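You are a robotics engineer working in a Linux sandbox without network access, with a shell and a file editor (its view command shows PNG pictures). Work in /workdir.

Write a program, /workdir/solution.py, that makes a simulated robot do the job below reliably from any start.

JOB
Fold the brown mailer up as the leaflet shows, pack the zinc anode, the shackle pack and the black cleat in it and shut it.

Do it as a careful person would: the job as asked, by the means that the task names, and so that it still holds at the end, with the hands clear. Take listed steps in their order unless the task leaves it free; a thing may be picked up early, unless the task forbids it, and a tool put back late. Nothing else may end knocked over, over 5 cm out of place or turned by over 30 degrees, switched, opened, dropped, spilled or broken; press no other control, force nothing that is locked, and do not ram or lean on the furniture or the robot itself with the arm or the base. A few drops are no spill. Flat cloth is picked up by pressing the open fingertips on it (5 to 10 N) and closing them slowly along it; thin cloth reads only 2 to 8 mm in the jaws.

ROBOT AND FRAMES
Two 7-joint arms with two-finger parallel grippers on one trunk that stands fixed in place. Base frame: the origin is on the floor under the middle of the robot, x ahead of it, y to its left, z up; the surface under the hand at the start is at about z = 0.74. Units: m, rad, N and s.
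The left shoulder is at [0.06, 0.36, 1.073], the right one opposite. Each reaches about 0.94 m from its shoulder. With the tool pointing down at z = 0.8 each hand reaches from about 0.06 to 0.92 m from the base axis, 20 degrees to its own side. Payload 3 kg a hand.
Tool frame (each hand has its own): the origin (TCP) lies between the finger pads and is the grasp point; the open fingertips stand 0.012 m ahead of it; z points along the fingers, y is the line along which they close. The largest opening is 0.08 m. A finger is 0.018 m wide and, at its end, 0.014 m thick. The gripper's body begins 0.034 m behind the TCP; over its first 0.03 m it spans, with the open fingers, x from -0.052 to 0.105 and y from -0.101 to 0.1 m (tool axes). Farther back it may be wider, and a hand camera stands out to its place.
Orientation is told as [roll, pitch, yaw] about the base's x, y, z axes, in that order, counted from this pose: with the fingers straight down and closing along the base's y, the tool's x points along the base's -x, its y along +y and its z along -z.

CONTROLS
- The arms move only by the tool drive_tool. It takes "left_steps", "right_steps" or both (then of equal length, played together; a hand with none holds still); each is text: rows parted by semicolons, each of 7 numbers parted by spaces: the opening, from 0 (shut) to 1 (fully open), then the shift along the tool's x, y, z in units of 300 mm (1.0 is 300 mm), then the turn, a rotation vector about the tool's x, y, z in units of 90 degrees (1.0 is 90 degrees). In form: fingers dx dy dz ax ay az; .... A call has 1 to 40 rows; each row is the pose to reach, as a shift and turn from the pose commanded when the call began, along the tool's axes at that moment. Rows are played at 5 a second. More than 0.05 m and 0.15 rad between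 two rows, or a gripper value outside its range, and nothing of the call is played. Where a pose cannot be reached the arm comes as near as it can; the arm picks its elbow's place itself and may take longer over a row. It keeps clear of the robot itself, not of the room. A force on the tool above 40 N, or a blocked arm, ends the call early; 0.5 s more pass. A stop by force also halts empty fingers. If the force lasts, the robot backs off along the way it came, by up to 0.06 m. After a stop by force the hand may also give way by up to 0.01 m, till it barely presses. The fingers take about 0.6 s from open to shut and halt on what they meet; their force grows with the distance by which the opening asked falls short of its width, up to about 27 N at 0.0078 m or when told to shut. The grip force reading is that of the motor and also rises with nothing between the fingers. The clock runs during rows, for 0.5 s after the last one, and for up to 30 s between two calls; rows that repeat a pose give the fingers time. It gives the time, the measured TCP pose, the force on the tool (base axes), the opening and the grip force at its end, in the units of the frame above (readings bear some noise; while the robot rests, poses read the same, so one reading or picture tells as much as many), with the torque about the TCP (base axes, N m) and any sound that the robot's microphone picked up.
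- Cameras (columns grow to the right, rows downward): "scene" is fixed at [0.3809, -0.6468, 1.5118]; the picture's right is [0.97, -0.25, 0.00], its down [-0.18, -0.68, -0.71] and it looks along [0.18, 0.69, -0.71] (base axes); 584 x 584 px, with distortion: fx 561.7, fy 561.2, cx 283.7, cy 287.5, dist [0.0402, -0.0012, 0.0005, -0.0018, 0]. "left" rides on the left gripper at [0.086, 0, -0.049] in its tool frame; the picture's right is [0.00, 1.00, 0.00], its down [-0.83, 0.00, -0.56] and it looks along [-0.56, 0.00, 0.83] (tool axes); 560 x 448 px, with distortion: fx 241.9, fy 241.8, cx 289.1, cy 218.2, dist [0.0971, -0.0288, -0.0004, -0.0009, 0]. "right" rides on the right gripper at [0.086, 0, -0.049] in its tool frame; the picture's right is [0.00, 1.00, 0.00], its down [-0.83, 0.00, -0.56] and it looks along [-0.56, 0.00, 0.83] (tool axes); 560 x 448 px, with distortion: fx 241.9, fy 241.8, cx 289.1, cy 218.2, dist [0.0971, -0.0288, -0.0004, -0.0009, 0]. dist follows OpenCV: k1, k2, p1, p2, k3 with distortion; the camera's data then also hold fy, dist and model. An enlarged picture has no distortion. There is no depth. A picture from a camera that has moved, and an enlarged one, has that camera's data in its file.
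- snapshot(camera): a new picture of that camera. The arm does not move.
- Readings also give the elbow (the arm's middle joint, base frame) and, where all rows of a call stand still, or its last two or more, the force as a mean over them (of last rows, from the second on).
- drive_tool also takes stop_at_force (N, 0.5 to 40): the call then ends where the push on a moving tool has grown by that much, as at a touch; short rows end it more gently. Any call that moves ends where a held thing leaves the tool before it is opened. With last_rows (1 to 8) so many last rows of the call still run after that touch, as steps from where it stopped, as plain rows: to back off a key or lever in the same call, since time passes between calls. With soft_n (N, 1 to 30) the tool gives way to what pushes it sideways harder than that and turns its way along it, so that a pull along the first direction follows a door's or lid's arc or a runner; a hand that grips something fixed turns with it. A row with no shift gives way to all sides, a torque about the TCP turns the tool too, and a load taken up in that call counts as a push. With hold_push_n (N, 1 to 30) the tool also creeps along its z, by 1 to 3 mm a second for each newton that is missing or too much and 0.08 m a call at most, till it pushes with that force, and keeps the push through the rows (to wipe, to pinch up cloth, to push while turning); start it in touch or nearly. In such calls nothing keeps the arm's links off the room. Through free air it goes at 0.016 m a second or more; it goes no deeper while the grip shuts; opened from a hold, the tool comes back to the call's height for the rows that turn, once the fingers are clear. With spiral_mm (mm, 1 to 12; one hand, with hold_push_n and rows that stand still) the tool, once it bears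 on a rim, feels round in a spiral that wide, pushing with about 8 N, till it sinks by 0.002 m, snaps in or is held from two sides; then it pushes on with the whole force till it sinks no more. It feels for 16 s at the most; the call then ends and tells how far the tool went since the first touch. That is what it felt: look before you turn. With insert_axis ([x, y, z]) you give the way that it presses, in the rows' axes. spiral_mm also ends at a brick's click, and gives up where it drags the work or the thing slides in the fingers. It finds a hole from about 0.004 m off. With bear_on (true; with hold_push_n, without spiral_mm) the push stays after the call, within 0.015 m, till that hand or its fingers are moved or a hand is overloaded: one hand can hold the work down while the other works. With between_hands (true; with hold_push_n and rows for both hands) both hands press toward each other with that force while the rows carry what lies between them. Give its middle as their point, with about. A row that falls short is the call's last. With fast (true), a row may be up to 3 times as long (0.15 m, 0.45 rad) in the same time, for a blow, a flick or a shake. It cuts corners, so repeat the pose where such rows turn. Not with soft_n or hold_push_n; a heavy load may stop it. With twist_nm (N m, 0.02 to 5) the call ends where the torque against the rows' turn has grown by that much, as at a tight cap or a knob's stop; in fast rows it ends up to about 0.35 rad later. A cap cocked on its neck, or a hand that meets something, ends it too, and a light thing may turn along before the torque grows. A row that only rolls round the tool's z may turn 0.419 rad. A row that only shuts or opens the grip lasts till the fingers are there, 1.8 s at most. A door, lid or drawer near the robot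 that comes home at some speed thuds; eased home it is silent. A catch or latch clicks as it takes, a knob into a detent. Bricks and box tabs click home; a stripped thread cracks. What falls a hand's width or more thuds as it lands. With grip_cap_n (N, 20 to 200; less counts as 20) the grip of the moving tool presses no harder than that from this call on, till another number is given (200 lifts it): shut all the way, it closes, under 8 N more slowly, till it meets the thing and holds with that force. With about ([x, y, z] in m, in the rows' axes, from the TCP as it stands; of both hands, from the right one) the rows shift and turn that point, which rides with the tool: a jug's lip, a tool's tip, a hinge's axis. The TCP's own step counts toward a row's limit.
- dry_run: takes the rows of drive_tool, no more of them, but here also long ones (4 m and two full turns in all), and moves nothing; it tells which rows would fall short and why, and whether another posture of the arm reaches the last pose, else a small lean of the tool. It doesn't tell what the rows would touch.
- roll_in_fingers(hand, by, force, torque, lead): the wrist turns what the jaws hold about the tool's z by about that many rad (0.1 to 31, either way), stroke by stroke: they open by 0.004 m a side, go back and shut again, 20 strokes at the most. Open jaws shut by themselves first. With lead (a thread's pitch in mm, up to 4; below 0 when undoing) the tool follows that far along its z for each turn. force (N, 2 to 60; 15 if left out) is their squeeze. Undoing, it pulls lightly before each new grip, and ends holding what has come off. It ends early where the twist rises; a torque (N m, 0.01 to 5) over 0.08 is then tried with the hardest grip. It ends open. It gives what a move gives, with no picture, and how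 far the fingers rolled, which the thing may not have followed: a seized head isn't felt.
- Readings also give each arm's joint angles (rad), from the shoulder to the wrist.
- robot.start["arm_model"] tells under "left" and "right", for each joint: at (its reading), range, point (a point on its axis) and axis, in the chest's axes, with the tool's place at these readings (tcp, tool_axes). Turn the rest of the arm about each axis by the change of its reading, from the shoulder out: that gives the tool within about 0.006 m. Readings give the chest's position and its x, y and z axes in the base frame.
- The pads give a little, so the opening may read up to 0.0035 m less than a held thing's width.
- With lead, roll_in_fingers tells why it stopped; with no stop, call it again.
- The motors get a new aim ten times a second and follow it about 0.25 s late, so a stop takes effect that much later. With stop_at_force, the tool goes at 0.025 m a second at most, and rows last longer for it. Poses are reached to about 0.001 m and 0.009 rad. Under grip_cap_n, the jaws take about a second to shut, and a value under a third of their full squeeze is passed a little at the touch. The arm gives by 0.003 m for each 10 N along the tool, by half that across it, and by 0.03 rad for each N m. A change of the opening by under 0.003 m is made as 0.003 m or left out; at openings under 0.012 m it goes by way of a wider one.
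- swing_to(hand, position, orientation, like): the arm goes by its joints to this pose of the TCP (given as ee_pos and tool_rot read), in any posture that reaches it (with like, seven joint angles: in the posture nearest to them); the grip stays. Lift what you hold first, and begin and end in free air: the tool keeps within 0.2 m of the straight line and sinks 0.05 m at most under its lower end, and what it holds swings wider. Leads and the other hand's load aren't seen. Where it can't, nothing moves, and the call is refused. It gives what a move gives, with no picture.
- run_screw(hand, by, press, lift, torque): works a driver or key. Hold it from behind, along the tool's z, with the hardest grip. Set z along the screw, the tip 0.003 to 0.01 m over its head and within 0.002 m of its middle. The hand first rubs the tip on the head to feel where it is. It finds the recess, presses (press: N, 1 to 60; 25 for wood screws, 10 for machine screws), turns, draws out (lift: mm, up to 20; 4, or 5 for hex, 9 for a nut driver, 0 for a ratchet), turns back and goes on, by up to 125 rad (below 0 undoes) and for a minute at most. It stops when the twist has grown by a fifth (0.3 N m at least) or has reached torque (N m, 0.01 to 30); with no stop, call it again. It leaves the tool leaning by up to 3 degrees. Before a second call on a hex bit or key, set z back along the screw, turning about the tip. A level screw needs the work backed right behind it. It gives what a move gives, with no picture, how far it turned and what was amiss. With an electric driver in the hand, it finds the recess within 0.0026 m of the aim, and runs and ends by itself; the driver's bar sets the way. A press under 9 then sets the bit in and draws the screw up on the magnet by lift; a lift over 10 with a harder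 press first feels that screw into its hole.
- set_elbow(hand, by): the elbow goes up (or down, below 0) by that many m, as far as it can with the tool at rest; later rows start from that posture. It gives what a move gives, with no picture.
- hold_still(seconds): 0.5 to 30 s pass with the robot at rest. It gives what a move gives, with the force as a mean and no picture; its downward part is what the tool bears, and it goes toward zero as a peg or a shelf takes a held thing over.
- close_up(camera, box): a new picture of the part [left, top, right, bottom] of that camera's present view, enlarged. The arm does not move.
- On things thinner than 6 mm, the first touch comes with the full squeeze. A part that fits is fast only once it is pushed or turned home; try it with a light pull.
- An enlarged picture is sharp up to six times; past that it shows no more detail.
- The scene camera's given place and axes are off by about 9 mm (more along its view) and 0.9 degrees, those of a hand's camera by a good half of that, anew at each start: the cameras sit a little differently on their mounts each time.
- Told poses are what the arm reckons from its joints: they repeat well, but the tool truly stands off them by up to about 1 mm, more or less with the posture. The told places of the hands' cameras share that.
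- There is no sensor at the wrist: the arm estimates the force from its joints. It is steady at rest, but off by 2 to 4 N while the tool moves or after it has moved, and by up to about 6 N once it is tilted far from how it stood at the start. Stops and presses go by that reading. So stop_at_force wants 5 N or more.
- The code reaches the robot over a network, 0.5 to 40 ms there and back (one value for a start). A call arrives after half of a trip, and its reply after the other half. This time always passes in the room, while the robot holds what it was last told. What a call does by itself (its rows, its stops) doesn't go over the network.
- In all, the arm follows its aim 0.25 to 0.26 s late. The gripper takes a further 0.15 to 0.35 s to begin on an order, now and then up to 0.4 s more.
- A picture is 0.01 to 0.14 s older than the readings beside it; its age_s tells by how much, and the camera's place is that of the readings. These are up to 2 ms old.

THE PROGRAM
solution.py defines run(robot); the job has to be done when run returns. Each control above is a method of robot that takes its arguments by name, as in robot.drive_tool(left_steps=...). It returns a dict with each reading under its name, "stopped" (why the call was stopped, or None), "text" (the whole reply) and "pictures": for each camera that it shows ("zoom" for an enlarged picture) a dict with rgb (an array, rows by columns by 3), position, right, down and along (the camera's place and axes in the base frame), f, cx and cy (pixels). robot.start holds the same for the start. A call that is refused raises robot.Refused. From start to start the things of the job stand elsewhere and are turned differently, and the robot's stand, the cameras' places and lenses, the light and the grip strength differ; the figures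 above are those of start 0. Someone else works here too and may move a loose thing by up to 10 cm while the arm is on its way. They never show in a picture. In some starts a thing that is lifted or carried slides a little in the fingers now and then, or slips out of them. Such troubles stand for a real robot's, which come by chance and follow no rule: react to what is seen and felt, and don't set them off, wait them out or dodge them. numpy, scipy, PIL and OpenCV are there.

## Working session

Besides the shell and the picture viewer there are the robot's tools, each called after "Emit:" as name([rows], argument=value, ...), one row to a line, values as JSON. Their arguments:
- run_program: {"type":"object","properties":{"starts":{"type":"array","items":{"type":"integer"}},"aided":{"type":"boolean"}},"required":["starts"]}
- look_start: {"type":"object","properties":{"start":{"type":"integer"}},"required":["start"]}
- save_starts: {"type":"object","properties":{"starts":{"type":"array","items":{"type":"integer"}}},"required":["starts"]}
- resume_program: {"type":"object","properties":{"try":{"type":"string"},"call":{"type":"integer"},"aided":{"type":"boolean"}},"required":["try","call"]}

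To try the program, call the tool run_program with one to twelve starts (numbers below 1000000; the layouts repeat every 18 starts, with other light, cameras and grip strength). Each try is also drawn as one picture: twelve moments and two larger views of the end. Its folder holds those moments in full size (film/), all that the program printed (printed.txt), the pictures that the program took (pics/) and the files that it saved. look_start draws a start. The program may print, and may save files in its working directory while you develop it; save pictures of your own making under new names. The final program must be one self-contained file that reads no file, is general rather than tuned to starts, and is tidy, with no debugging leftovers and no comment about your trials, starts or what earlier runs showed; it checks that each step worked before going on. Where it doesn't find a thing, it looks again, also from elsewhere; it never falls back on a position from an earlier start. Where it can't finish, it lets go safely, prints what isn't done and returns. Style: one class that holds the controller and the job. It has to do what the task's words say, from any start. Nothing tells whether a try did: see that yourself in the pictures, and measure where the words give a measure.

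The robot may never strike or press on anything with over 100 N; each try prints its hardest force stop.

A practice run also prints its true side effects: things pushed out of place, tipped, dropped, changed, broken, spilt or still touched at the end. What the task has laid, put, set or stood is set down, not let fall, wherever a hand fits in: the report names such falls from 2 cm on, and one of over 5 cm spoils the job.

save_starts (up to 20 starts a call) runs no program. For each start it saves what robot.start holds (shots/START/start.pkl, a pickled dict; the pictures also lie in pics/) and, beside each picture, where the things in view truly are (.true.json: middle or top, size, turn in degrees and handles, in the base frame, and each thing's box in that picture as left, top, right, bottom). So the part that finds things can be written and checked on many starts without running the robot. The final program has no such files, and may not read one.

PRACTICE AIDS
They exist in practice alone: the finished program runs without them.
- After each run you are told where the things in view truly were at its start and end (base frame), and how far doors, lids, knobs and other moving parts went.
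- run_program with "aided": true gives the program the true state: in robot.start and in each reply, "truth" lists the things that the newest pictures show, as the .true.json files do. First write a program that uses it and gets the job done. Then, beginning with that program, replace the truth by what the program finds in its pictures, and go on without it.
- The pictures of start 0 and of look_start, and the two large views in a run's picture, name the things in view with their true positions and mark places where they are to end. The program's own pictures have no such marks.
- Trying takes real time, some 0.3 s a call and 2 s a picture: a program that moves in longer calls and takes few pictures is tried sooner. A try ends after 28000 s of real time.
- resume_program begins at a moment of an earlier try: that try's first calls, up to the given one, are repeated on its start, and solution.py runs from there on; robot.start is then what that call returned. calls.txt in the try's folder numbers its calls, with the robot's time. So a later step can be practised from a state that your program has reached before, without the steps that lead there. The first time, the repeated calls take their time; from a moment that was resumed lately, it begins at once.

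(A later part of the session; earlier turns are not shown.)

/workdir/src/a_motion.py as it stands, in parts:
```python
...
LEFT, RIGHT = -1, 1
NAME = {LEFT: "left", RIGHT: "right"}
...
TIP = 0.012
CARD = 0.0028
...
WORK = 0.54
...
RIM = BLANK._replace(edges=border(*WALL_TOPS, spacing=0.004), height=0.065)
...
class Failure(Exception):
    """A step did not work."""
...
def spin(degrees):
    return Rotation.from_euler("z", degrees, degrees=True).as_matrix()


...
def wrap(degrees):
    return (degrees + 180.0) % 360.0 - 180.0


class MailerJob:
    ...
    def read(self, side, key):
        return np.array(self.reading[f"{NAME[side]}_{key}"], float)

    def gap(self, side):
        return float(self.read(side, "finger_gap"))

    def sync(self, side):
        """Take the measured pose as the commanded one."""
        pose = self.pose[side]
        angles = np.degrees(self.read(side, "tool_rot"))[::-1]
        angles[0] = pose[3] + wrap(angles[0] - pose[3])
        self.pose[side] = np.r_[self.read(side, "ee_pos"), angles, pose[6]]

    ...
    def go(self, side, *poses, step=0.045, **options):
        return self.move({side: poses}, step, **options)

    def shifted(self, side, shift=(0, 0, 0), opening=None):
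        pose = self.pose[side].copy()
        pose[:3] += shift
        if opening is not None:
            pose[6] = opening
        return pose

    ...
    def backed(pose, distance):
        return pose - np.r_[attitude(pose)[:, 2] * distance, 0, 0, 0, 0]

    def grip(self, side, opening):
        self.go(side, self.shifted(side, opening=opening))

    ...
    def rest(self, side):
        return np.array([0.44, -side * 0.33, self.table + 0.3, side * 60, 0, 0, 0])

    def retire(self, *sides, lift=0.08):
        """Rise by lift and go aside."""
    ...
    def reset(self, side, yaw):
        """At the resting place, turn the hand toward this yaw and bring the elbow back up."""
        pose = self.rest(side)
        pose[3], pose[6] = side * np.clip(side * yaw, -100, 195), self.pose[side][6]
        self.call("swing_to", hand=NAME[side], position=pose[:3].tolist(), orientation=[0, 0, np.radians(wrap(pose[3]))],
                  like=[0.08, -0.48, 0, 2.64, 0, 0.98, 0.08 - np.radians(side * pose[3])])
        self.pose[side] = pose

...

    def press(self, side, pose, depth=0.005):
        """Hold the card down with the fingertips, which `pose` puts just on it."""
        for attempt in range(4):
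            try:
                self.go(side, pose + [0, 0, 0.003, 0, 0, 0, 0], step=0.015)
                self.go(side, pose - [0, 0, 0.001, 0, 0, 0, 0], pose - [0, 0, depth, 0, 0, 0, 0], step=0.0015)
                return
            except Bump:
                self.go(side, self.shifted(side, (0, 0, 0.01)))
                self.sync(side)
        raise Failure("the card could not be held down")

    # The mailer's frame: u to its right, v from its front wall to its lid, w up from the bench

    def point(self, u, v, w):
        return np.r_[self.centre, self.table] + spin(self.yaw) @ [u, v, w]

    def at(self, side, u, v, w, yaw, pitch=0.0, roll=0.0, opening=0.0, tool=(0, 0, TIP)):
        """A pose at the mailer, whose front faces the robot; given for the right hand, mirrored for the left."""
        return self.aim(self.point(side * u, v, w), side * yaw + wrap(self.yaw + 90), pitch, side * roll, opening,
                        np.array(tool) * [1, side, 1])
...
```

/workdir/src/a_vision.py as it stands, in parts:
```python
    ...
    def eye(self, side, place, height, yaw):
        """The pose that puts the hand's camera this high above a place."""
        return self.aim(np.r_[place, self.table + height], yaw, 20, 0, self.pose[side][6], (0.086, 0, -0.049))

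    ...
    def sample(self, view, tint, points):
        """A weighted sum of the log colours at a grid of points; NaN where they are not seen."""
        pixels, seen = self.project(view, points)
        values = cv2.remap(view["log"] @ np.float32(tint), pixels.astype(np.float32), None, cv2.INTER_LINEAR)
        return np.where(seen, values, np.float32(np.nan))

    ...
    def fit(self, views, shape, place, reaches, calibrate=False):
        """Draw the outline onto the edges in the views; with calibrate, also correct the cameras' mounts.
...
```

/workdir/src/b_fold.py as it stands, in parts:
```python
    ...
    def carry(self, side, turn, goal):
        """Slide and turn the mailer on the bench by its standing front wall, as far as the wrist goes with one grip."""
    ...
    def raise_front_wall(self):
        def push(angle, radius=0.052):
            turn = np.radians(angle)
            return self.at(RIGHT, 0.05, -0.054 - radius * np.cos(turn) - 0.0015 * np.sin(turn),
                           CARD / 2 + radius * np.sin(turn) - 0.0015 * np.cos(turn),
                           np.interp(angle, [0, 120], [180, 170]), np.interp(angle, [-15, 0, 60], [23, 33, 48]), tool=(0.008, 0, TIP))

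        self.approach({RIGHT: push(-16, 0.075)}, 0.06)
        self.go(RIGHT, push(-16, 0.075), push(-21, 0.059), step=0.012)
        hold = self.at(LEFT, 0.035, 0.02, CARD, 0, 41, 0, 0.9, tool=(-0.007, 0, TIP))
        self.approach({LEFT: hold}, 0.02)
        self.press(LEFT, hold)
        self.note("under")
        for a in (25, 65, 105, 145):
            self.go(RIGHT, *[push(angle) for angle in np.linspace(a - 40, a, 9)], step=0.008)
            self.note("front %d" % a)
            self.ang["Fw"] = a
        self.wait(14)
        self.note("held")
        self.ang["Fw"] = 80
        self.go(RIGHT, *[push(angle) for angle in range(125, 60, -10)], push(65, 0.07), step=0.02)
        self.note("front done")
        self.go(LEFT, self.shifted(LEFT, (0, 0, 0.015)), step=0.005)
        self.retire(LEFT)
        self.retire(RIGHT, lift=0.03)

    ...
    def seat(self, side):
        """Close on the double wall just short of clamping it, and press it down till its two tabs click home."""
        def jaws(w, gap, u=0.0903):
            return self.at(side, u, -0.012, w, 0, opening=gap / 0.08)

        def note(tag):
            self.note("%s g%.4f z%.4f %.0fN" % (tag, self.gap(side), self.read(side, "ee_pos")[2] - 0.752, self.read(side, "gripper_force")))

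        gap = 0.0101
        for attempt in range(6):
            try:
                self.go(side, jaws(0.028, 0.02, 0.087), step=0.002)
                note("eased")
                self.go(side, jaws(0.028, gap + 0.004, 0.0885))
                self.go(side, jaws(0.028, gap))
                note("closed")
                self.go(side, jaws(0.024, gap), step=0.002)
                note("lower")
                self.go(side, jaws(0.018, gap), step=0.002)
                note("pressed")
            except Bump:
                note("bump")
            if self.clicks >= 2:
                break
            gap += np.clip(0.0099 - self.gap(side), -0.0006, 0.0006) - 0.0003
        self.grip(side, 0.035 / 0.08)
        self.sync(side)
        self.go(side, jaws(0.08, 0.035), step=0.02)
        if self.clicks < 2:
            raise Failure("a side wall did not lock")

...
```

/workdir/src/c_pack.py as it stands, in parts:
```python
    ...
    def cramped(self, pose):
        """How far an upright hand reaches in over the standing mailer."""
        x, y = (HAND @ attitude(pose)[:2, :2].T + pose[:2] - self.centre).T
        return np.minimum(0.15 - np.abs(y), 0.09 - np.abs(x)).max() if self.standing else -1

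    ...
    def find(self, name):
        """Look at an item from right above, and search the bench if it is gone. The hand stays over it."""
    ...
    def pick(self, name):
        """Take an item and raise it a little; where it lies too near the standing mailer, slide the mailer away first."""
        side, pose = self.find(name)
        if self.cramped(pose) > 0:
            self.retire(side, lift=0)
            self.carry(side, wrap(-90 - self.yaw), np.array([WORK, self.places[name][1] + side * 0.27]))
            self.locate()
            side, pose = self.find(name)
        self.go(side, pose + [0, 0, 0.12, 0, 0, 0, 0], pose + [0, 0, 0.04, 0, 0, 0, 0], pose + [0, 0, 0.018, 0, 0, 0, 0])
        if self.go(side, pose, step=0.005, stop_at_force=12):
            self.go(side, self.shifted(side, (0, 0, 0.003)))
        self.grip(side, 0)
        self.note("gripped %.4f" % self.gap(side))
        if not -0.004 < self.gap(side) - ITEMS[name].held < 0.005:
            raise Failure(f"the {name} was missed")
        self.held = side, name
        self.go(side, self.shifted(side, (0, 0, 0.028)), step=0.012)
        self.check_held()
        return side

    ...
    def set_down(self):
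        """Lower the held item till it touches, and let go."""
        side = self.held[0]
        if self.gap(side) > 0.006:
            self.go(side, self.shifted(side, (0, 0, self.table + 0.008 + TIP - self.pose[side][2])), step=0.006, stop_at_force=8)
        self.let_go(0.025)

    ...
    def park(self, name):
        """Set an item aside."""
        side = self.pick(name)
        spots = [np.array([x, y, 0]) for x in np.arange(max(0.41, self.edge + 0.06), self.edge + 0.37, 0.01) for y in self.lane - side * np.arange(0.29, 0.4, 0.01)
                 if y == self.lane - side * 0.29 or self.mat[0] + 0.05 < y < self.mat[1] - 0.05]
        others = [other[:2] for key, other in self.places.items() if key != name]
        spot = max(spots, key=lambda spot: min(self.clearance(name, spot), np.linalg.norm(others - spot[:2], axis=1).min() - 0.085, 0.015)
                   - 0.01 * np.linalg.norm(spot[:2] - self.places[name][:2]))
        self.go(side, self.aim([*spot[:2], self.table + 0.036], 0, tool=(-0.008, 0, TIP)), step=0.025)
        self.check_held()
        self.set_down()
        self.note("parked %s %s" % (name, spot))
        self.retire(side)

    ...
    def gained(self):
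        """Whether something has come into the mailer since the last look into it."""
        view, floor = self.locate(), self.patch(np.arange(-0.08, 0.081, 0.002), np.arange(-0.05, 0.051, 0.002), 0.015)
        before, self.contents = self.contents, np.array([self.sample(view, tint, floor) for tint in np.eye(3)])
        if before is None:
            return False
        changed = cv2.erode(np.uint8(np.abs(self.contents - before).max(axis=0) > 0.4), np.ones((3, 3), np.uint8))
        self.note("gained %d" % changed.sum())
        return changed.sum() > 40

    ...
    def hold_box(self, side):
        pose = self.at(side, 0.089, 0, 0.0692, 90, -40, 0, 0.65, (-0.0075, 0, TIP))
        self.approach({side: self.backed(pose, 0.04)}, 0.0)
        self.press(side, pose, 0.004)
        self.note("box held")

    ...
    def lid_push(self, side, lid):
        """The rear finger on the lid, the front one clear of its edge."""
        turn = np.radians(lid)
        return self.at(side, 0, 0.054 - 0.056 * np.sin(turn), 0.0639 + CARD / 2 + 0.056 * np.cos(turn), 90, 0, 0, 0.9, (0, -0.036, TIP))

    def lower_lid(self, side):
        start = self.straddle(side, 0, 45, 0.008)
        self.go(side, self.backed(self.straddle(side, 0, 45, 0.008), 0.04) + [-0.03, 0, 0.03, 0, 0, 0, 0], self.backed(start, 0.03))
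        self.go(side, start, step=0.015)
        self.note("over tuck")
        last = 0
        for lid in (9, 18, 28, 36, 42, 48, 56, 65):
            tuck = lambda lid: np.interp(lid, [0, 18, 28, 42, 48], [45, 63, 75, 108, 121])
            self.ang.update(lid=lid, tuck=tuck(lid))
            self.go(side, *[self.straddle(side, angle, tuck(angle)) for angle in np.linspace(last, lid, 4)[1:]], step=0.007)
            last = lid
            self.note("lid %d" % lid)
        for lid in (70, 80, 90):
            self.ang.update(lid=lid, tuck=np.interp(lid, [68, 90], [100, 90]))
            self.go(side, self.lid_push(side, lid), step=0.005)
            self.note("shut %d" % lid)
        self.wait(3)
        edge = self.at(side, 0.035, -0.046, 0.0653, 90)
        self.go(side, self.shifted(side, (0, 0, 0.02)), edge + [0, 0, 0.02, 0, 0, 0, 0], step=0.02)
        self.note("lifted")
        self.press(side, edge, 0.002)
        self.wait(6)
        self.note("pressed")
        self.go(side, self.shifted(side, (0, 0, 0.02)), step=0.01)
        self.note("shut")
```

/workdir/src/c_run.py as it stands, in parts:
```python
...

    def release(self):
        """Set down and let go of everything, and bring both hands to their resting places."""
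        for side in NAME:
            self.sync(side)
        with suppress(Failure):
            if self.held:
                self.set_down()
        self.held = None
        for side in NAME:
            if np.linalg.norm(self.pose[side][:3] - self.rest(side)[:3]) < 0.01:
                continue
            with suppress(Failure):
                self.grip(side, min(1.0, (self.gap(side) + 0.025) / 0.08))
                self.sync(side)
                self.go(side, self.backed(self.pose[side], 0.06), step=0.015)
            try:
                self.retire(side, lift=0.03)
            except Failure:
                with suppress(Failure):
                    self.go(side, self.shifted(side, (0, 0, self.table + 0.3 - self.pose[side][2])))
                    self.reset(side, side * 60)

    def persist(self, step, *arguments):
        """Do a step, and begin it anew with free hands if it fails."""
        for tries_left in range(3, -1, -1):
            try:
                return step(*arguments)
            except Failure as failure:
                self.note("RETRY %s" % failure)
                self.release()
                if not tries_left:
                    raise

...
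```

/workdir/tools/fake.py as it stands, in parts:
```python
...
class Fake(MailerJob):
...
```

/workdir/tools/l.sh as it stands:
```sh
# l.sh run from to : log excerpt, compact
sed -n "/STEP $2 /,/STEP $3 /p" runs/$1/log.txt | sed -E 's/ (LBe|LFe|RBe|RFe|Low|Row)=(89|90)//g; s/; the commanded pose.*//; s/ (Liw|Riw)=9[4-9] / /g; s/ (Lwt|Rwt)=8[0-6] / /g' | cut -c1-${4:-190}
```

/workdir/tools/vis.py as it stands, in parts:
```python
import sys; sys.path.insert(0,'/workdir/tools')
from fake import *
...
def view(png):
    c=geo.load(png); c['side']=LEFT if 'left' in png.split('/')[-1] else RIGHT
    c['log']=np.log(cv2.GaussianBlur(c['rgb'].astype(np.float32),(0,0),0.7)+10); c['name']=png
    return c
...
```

```bash
cd /workdir; for s in 41 50 39 36; do echo == $s; grep -E "rolled|eased|closed|lower |pressed g|click|bump|left the tool" runs/053_start$s/log.txt | sed -E 's/ (LBe|LFe|RBe|RFe|Low|Row|Bw|Fw|lid)=[0-9]+//g; s/; the commanded pose.*//; s/ t[0-9]+ / /g; s/stopped in row//' | cut -c1-130 | head -$([ $s = 41 ] && echo 45 || echo 16); done; grep -h -B1 "box held" runs/053*/log.txt | sed -E 's/ [A-Za-z]+=[0-9]+//g'; grep -h -E "tuck bent|lid 48|lid 65|shut 70|shut 90" runs/053_start{36,41}/log.txt | sed -E 's/ [LRFB][A-Za-z]+=[0-9]+//g'
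```

```text
== 41
#249 rolled Liw=65 Lwt=96 | d(1.4 -3.5 0) 0.8 | l(1 -2 3) r(2 1 8)
#250 eased g0.0216 z0.0286 4N Liw=67 Lwt=95 | d(-1.6 -3.5 1) -0.2 | l(2 -6 1) r(0 2 9)
#252 closed g0.0151 z0.0302 14N Liw=94 Lwt=76 | d(-2.6 -3.5 1) -0.2 | l(1 -3 4) r(1 4 8)
#253 lower g0.0151 z0.0295 16N Liw=94 Lwt=76 | d(-2.6 -2.5 0) -0.2 | l(-2 -3 11) r(1 5 7)
#254 pressed g0.0148 z0.0292 15N Liw=96 Lwt=75 | d(-2.6 -2.5 0) -0.2 | l(-6 -0 25) r(2 5 6)
#255 eased g0.0204 z0.0279 0N Liw=89 Lwt=77 | d(-2.6 -2.5 1) -0.2 | l(1 -2 -0) r(2 2 7)
#257 closed g0.0118 z0.0289 8N Liw=106 Lwt=70 | d(-1.6 -2.5 1) -0.2 | l(1 -2 1) r(2 2 8)
#258 lower g0.0118 z0.0276 8N Liw=107 Lwt=69 | d(-1.6 -2.5 0) -0.2 | l(-1 -1 8) r(2 5 8)
#259 pressed g0.0109 z0.0222 6N Liw=108 Lwt=70 | d(-1.6 -2.5 0) -0.2 | l(-1 0 10) r(2 5 8)
#260 eased g0.0210 z0.0283 0N Liw=108 Lwt=70 | d(-1.6 -2.5 1) -0.2 | l(-1 -1 0) r(1 3 9)
#262 closed g0.0104 z0.0287 4N Liw=108 Lwt=70 | d(-0.6 -2.5 1) -0.2 | l(-1 -2 1) r(1 2 9)
#263 lower g0.0106 z0.0270 5N Liw=108 Lwt=70 | d(-0.6 -2.5 0) -0.2 | l(1 -2 6) r(1 3 8)
#264 !!   ['heard: click, click']
#264 pressed g0.0095 z0.0206 3N Liw=99 Lwt=81 | d(-0.6 -2.5 0) -0.2 | l(0 -1 6) r(1 3 8)
#286 rolled Liw=98 Lwt=81 Riw=62 Rwt=98 | d(-0.2 -0.0 1) -0.4 | l(-2 -3 -0) r(1 2 2)
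#287 eased g0.0224 z0.0279 7N Liw=98 Lwt=81 Riw=64 Rwt=97 | d(1.7 -1.0 1) -0.4 | l(-1 -5 0) r(-1 5 0)
#289 closed g0.0171 z0.0292 20N Liw=98 Lwt=81 Riw=86 Rwt=82 | d(1.8 -0.0 1) -0.4 | l(-1 -6 -2) r(-0 6 2)
#290 lower g0.0165 z0.0281 19N Liw=98 Lwt=81 Riw=88 Rwt=80 | d(1.8 -0.0 0) -0.4 | l(-0 -6 -2) r(-2 5 8)
#291 pressed g0.0165 z0.0281 18N Liw=98 Lwt=81 Riw=89 Rwt=80 | d(1.8 -0.0 0) -0.4 | l(1 -6 -4) r(-6 3 23)
#292 eased g0.0202 z0.0279 1N Liw=98 Lwt=81 Riw=86 Rwt=82 | d(-0.2 -0.0 1) -0.4 | l(-1 -3 -1) r(-0 1 -0)
#294 closed g0.0112 z0.0287 5N Liw=98 Lwt=81 Riw=107 Rwt=70 | d(0.8 -0.0 1) -0.4 | l(-1 -6 -1) r(-2 5 2)
#295 lower g0.0115 z0.0280 6N Liw=98 Lwt=81 Riw=107 Rwt=70 | d(0.8 -0.0 1) -0.4 | l(-1 -5 -2) r(-3 2 8)
#296 pressed g0.0112 z0.0232 6N Liw=98 Lwt=81 Riw=108 Rwt=70 | d(0.8 -0.0 1) -0.4 | l(-1 -6 -2) r(-1 3 10)
#297 eased g0.0213 z0.0285 1N Liw=98 Lwt=81 Riw=96 Rwt=73 | d(-0.2 -0.0 1) -0.4 | l(-2 -3 0) r(-0 1 -0)
#299 closed g0.0106 z0.0288 8N Liw=98 Lwt=81 Riw=108 Rwt=70 | d(0.8 -0.0 1) -0.4 | l(-1 -6 -0) r(-1 3 1)
#300 lower g0.0104 z0.0277 8N Liw=98 Lwt=81 Riw=108 Rwt=70 | d(-0.2 1.0 1) -0.4 | l(-0 -6 -2) r(-2 2 8)
#301 pressed g0.0104 z0.0235 7N Liw=98 Lwt=81 Riw=108 Rwt=70 | d(-0.2 1.0 1) 0.6 | l(-1 -6 -1) r(-2 3 11)
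#302 eased g0.0204 z0.0278 0N Liw=98 Lwt=81 Riw=108 Rwt=70 | d(-1.2 1.0 1) -0.4 | l(-2 -2 0) r(-0 -0 -0)
#304 closed g0.0092 z0.0283 6N Liw=98 Lwt=81 Riw=110 Rwt=71 | d(-0.2 1.0 1) -0.4 | l(-1 -5 0) r(-2 3 -1)
#305 lower g0.0095 z0.0263 6N Liw=98 Lwt=81 Riw=105 Rwt=75 | d(-0.2 -0.0 1) 0.6 | l(0 -5 -1) r(-3 4 6)
#306 !!   ['heard: click, click']
#306 pressed g0.0095 z0.0219 6N Liw=98 Lwt=81 Riw=99 Rwt=81 | d(-0.2 1.0 1) 0.6 | l(0 -4 -1) r(-1 2 10)
== 50
#228 rolled Liw=70 Lwt=92 | d(1.8 -3.6 1) 0.2 | l(-0 -4 3) r(-1 2 6)
#229 eased g0.0210 z0.0282 4N Liw=73 Lwt=91 | d(-0.2 -3.6 1) 0.2 | l(1 -5 0) r(-2 2 7)
#231 !!  1 (left hand): the held thing left the tool
#232 closed g0.0092 z0.0282 15N Liw=110 Lwt=70 | d(0.8 -3.6 1) 0.2 | l(-2 0 2) r(-2 1 -1)
#233 lower g0.0108 z0.0243 3N Liw=108 Lwt=70 | d(-0.2 -3.6 1) 0.2 | l(-0 -2 2) r(-2 2 -0)
#234 pressed g0.0110 z0.0221 4N Liw=108 Lwt=70 | d(-0.2 -3.6 0) 0.2 | l(-4 2 13) r(-2 2 -1)
#235 eased g0.0182 z0.0277 1N Liw=98 Lwt=71 | d(-0.2 -3.6 2) 0.2 | l(-1 1 1) r(-2 2 -1)
#237 closed g0.0124 z0.0278 1N Liw=107 Lwt=69 | d(-0.2 -3.6 1) 0.2 | l(-2 -0 1) r(-2 2 -1)
#238 lower g0.0112 z0.0239 2N Liw=108 Lwt=70 | d(-0.2 -2.6 1) 0.2 | l(-0 -6 2) r(-2 4 -2)
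#239 !!   ['heard: click, click']
#239 pressed g0.0095 z0.0216 3N Liw=100 Lwt=80 | d(0.8 -2.6 1) 0.2 | l(-2 1 9) r(-1 1 -1)
#261 rolled Liw=99 Lwt=80 Riw=61 Rwt=98 | d(0.6 -1.5 0) 0.2 | l(-3 -1 3) r(-0 2 0)
#262 eased g0.0214 z0.0284 8N Liw=99 Lwt=80 Riw=69 Rwt=94 | d(1.6 -1.5 1) 0.2 | l(-2 -3 1) r(-0 4 -2)
#264 !!  1 (right hand): the held thing left the tool
#265 closed g0.0092 z0.0295 12N Liw=99 Lwt=80 Riw=110 Rwt=70 | d(0.6 -1.5 1) 0.2 | l(-1 -1 2) r(0 1 0)
#266 lower g0.0106 z0.0246 2N Liw=99 Lwt=80 Riw=109 Rwt=69 | d(0.6 -1.5 1) 0.2 | l(-1 -2 -0) r(-2 1 -1)
== 39
#28 !!  15 (left hand): the held thing left the tool
#244 rolled Liw=70 Lwt=92 | d(2.5 -2.5 0) 0.7 | l(0 -1 2) r(0 1 10)
#245 eased g0.0209 z0.0284 3N Liw=73 Lwt=91 | d(-0.5 -2.5 1) -0.3 | l(1 -5 -0) r(0 3 9)
#247 !!  1 (left hand): the held thing left the tool
#248 closed g0.0101 z0.0279 1N Liw=102 Lwt=78 | d(-0.5 -2.5 1) -0.3 | l(-1 -0 -0) r(0 1 1)
#249 lower g0.0101 z0.0251 1N Liw=101 Lwt=79 | d(-0.5 -2.5 1) -0.3 | l(-0 -0 1) r(0 1 0)
#250 !!   ['heard: click, click']
#250 pressed g0.0101 z0.0201 1N Liw=99 Lwt=81 | d(0.5 -2.5 0) -0.3 | l(-1 -0 4) r(0 1 1)
#272 rolled Liw=98 Lwt=81 Riw=60 Rwt=99 | d(0.3 0.1 1) 0.6 | l(-1 -1 -1) r(-2 1 0)
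#273 eased g0.0220 z0.0278 5N Liw=98 Lwt=81 Riw=66 Rwt=96 | d(1.3 0.1 1) -0.4 | l(-0 -3 -0) r(-2 4 -2)
#275 !!  1 (right hand): the held thing left the tool
#276 closed g0.0097 z0.0280 2N Liw=98 Lwt=81 Riw=99 Rwt=80 | d(0.3 1.1 1) 0.6 | l(-1 0 0) r(-1 1 -1)
#277 lower g0.0097 z0.0247 2N Liw=98 Lwt=81 Riw=99 Rwt=81 | d(-0.7 1.1 1) 0.6 | l(-0 0 0) r(-1 -0 0)
#278 pressed g0.0097 z0.0207 1N Liw=98 Lwt=81 Riw=98 Rwt=83 | d(-0.7 1.1 1) 0.6 | l(0 0 -0) r(-4 -0 7)
== 36
#239 rolled Liw=63 Lwt=96 | d(0.8 -3.0 1) 0.6 | l(-4 -2 -0) r(1 2 6)
#240 eased g0.0214 z0.0281 7N Liw=69 Lwt=94 | d(-1.2 -3.0 1) 0.6 | l(-0 -4 -0) r(-1 2 7)
#242 !!  1 (left hand): the held thing left the tool
#243 closed g0.0103 z0.0288 0N Liw=109 Lwt=69 | d(-0.2 -4.0 1) -0.4 | l(-3 0 -1) r(1 1 -0)
#244 lower g0.0103 z0.0247 0N Liw=109 Lwt=69 | d(-0.2 -3.0 0) -0.4 | l(-2 1 1) r(1 -0 1)
#245 !!   ['heard: click, click']
#245 pressed g0.0092 z0.0207 39N Liw=99 Lwt=81 | d(-0.2 -3.0 1) -0.4 | l(-4 1 3) r(1 -1 -0)
#267 rolled Liw=98 Lwt=81 Riw=62 Rwt=98 | d(-2.0 0.9 1) -0.0 | l(-0 -2 -2) r(1 2 1)
#268 eased g0.0207 z0.0284 6N Liw=98 Lwt=81 Riw=71 Rwt=92 | d(0.0 0.9 1) -0.0 | l(-0 -4 -5) r(1 6 -2)
#270 !!  1 (right hand): the held thing left the tool
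#271 closed g0.0094 z0.0295 3N Liw=98 Lwt=81 Riw=100 Rwt=80 | d(-1.0 0.9 1) -0.0 | l(-2 1 -3) r(0 -0 1)
#272 lower g0.0097 z0.0259 4N Liw=98 Lwt=81 Riw=99 Rwt=82 | d(-1.0 0.9 1) -0.0 | l(-2 2 -4) r(0 1 5)
#273 pressed g0.0094 z0.0205 4N Liw=98 Lwt=81 Riw=97 Rwt=83 | d(-1.0 0.9 1) -0.0 | l(-2 1 -4) r(3 -0 4)
#375 off left [-0.1  0.2  3.4] [-2.   2.1  6.3]
#375 box held t811 | d(1.3 1.2 0) 0.5 t0 | l(-2 2 6) r(-2 -1 0)
--
#376 tuck held t801 | d(1.2 -0.5 0) 0.1 t0 | l(1 -0 0) r(-1 2 -0)
#380 box held t807 | d(1.2 -0.5 0) 0.1 t0 | l(0 2 5) r(-1 2 -1)
--
#408 off left [-0.3  0.2  2.8] [-2.9 -0.8  6.3]
#408 box held t878 | d(0.9 0.6 0) -0.4 t0 | l(-3 -1 6) r(1 -1 1)
#380 tuck bent t821 lid=2 tuck=82 | d(1.3 2.2 0) 0.5 t0 | l(-0 2 4) r(-1 -2 -1)
#391 lid 48 t839 lid=48 tuck=114 | d(1.3 1.2 0) -0.5 t0 | l(-1 4 3) r(-3 -3 8)
#393 lid 65 t842 lid=66 tuck=116 | d(1.3 1.2 0) 0.5 t0 | l(-0 3 2) r(-3 -1 3)
#394 shut 70 t843 lid=65 tuck=105 | d(3.2 -5.8 0) -3.5 t0 | l(-1 3 2) r(2 -2 1)
#396 shut 90 t845 lid=88 tuck=92 | d(3.2 -5.8 0) -3.5 t0 | l(-1 2 1) r(2 -2 3)
#413 tuck bent t889 tuck=84 | d(0.9 1.6 0) 0.6 t0 | l(-1 -1 4) r(-3 1 1)
#424 lid 48 t907 lid=48 tuck=112 | d(1.9 1.6 0) 0.6 t0 | l(-1 0 3) r(-4 -1 9)
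#426 lid 65 t910 lid=66 tuck=114 | d(1.9 1.6 0) 0.6 t0 | l(-0 -0 2) r(-3 1 5)
#427 shut 70 t911 lid=65 tuck=105 | d(3.0 -5.4 0) -2.4 t0 | l(-2 -1 4) r(3 -2 3)
#429 shut 90 t913 lid=88 tuck=91 | d(3.0 -5.4 0) -2.4 t0 | l(-2 -1 4) r(0 -1 5)
```

```bash
cd /workdir; cat > tools/ed.py <<'E'
def sub(path, pairs):
    path = '/workdir/src/' + path if '/' not in path else path
    s=open(path).read()
    for a,b in pairs:
        assert s.count(a)==1, (path, a[:70], s.count(a))
        s=s.replace(a,b)
    open(path,'w').write(s)
def between(path, a, b, new):
    path = '/workdir/src/' + path
    s=open(path).read(); i=s.index(a); j=s.index(b, i) if b else len(s)
    open(path,'w').write(s[:i]+new+s[j:])
E
python3 - <<'E'
import sys; sys.path.insert(0,'/workdir/tools')
from ed import *
between('a_motion.py', "    def press(self", "    # The mailer's frame", '''    def press(self, side, pose, force):
        """Bear down on the card with this force; `pose` puts the fingertips about on it."""
        for attempt in range(4):
            try:
                self.go(side, pose + [0, 0, 0.004, 0, 0, 0, 0], step=0.015)
                unloaded = self.read(side, "force")[2]
                for depth in np.arange(0.002, 0.013, 0.0015):
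                    self.go(side, pose - [0, 0, depth, 0, 0, 0, 0], step=0.002)
                    if self.read(side, "force")[2] - unloaded > force:
                        self.note("press %.4f" % depth)
                        return
                break
            except Bump:
                self.go(side, self.shifted(side, (0, 0, 0.01)))
                self.sync(side)
        raise Failure("the card could not be held down")

''')
s=open('/workdir/src/b_fold.py').read()
assert s.count("self.press(LEFT, hold)")==2
s=s.replace("self.press(LEFT, hold)","self.press(LEFT, hold, 15)")
open('/workdir/src/b_fold.py','w').write(s)
sub('b_fold.py',[("""        for attempt in range(6):
            try:
                self.go(side, jaws(0.028, 0.02, 0.087), step=0.002)""","""        for attempt in range(9):
            try:
                self.go(side, jaws(0.028, 0.02, 0.087), step=0.002)"""),
("""                self.go(side, jaws(0.024, gap), step=0.002)
                note("lower")
                self.go(side, jaws(0.018, gap), step=0.002)
                note("pressed")
""","""                if self.gap(side) < 0.013:
                    self.go(side, jaws(0.024, gap), step=0.002)
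                    note("lower")
                    self.go(side, jaws(0.018, gap), step=0.002)
                    note("pressed")
"""),
("gap += np.clip(0.0099 - self.gap(side), -0.0006, 0.0006) - 0.0003","gap += np.clip(0.0095 - self.gap(side), -0.001, 0.0005)")])
sub('c_pack.py',[("self.press(side, pose, 0.004)","self.press(side, pose, 13)"),
("self.press(side, edge, 0.002)","self.press(side, edge, 5)"),
("0.054 - 0.056 * np.sin(turn), 0.0639 + CARD / 2 + 0.056 * np.cos(turn), 90, 0, 0, 0.9, (0, -0.036, TIP))","0.054 - 0.049 * np.sin(turn), 0.0639 + CARD / 2 + 0.049 * np.cos(turn), 90, 0, 0, 0.95, (0, -0.038, TIP))"),
("np.array([self.sample(view, tint, floor) for tint in np.eye(3)])","np.array([self.sample(view, tint, floor) for tint in ((4, 0, -4), (0, 2, 0))])"),
(".max(axis=0) > 0.4)",".max(axis=0) > 1)"),
('''        """Take an item and raise it a little; where it lies too near the standing mailer, slide the mailer away first."""
        side, pose = self.find(name)
        if self.cramped(pose) > 0:
            self.retire(side, lift=0)
            self.carry(side, wrap(-90 - self.yaw), np.array([WORK, self.places[name][1] + side * 0.27]))
''','''        """Take an item and raise it a little; where it lies too near the standing mailer, slide the mailer away first.
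        Gives the hand, or None if the item is in the mailer."""
        side, pose = self.find(name)
        if self.cramped(pose) > 0:
            self.retire(side, lift=0)
            if (np.abs((self.places[name][:2] - self.centre) @ spin(self.yaw)[:2, :2]) < (0.085, 0.05)).all():
                return None
            aside = np.clip(self.places[name][1] + side * 0.27 - self.lane, -0.14, 0.14)
            self.carry(side, wrap(-90 - self.yaw), np.array([WORK, self.lane + aside]))
'''),
('''        """Set an item aside."""
        side = self.pick(name)
''','''        """Set an item aside."""
        side = self.pick(name)
        if not side:
            return
'''),
('''            return
        side = self.pick(name)
        u, out''','''            return
        side = self.pick(name)
        if not side:
            return
        u, out'''),
])
between('c_run.py', "    def release(self", "    def persist", '''    def release(self):
        """Set down and let go of everything, and bring both hands to their resting places."""
        for side in NAME:
            self.sync(side)
        with suppress(Failure):
            if self.held:
                self.set_down()
        self.held = None
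        busy = [side for side in NAME if np.linalg.norm(self.pose[side][:3] - self.rest(side)[:3]) > 0.01]
        for side in busy:
            with suppress(Failure):
                self.grip(side, min(1.0, (self.gap(side) + 0.025) / 0.08))
                self.sync(side)
                self.go(side, self.backed(self.pose[side], 0.06), step=0.015)
        for side in busy:
            try:
                self.retire(side, lift=0.03)
            except Failure:
                with suppress(Failure):
                    self.go(side, self.aside(side, self.pose[side]))
                self.reset(side, side * 60)

''')
E
cat > /tmp/g.py <<'E'
import sys; sys.path.insert(0,'/workdir/tools')
from vis import *
for r in ('053_start50','053_start39','053_start36','053_start41'):
    S=[eval(l) for l in open(f'/workdir/runs/{r}/states.txt') if l[0]=='{']
    st=S[6]; d=Fake(); d.mount={k:np.array(v) for k,v in st['mount'].items()}
    calls={int(l.split()[0]):float(l.split()[1]) for l in open(f'/workdir/runs/{r}/calls.txt') if l[0].isdigit()}
    P=[p for p in sorted(glob.glob(f'/workdir/runs/{r}/pics/*right.png')) if calls.get(int(p.split('/')[-1][:3]),0)>st['t']]
    out=[]; d.note=lambda t: out.append(t)
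    for p in P[:7]:
        v=view(p)
        if abs(v['position'][2]-1.12)>0.01 or abs(v['position'][1]-st['centre'][1])>0.02: continue
        share,place=d.fit([v],RIM,np.r_[st['centre'],st['yaw']],(0.008,0.004,0.003)); d.centre,d.yaw=place[:2],place[2]
        d.locate=lambda: v; d.gained()
    print(r,out)
E
python3 /tmp/g.py; grep -n "STEP 12" -A1 runs/053_start39/states.txt | cut -c1-60; awk '$2>785 && $2<797' runs/053_start39/calls.txt
```

```text
053_start50 ['gained 0', 'gained 360']
053_start39 ['gained 0', 'gained 349', 'gained 758', 'gained 294', 'gained 0']
053_start36 ['gained 0', 'gained 346', 'gained 765', 'gained 287', 'gained 0']
053_start41 ['gained 0', 'gained 337', 'gained 758', 'gained 321', 'gained 0']
23:#372 STEP 12 shut the lid
24-{'t': 793.8, 'edge': 0.277, 'lane': -0.02, 'mat': [-0.406
369 787.5 s drive_tool
370 791.2 s drive_tool
371 791.2 s snapshot
372 793.8 s drive_tool
373 795.2 s swing_to
```

```bash
cd /workdir && ls && wc -l src/*.py && cat tools/mk.sh tools/job_full.py
```

```text
old
pics
runs
shots
solution.py
src
start0
tools
view
  301 src/a_motion.py
  174 src/a_vision.py
  308 src/b_fold.py
  263 src/c_pack.py
  136 src/c_run.py
   60 src/dev.py
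 1242 total
cd /workdir; cat src/[a-c]_*.py src/dev.py > solution.py; cat >> solution.py; python3 -c "import ast;ast.parse(open('solution.py').read())"
def job(d):
    d.work(); d.snap("scene")
```

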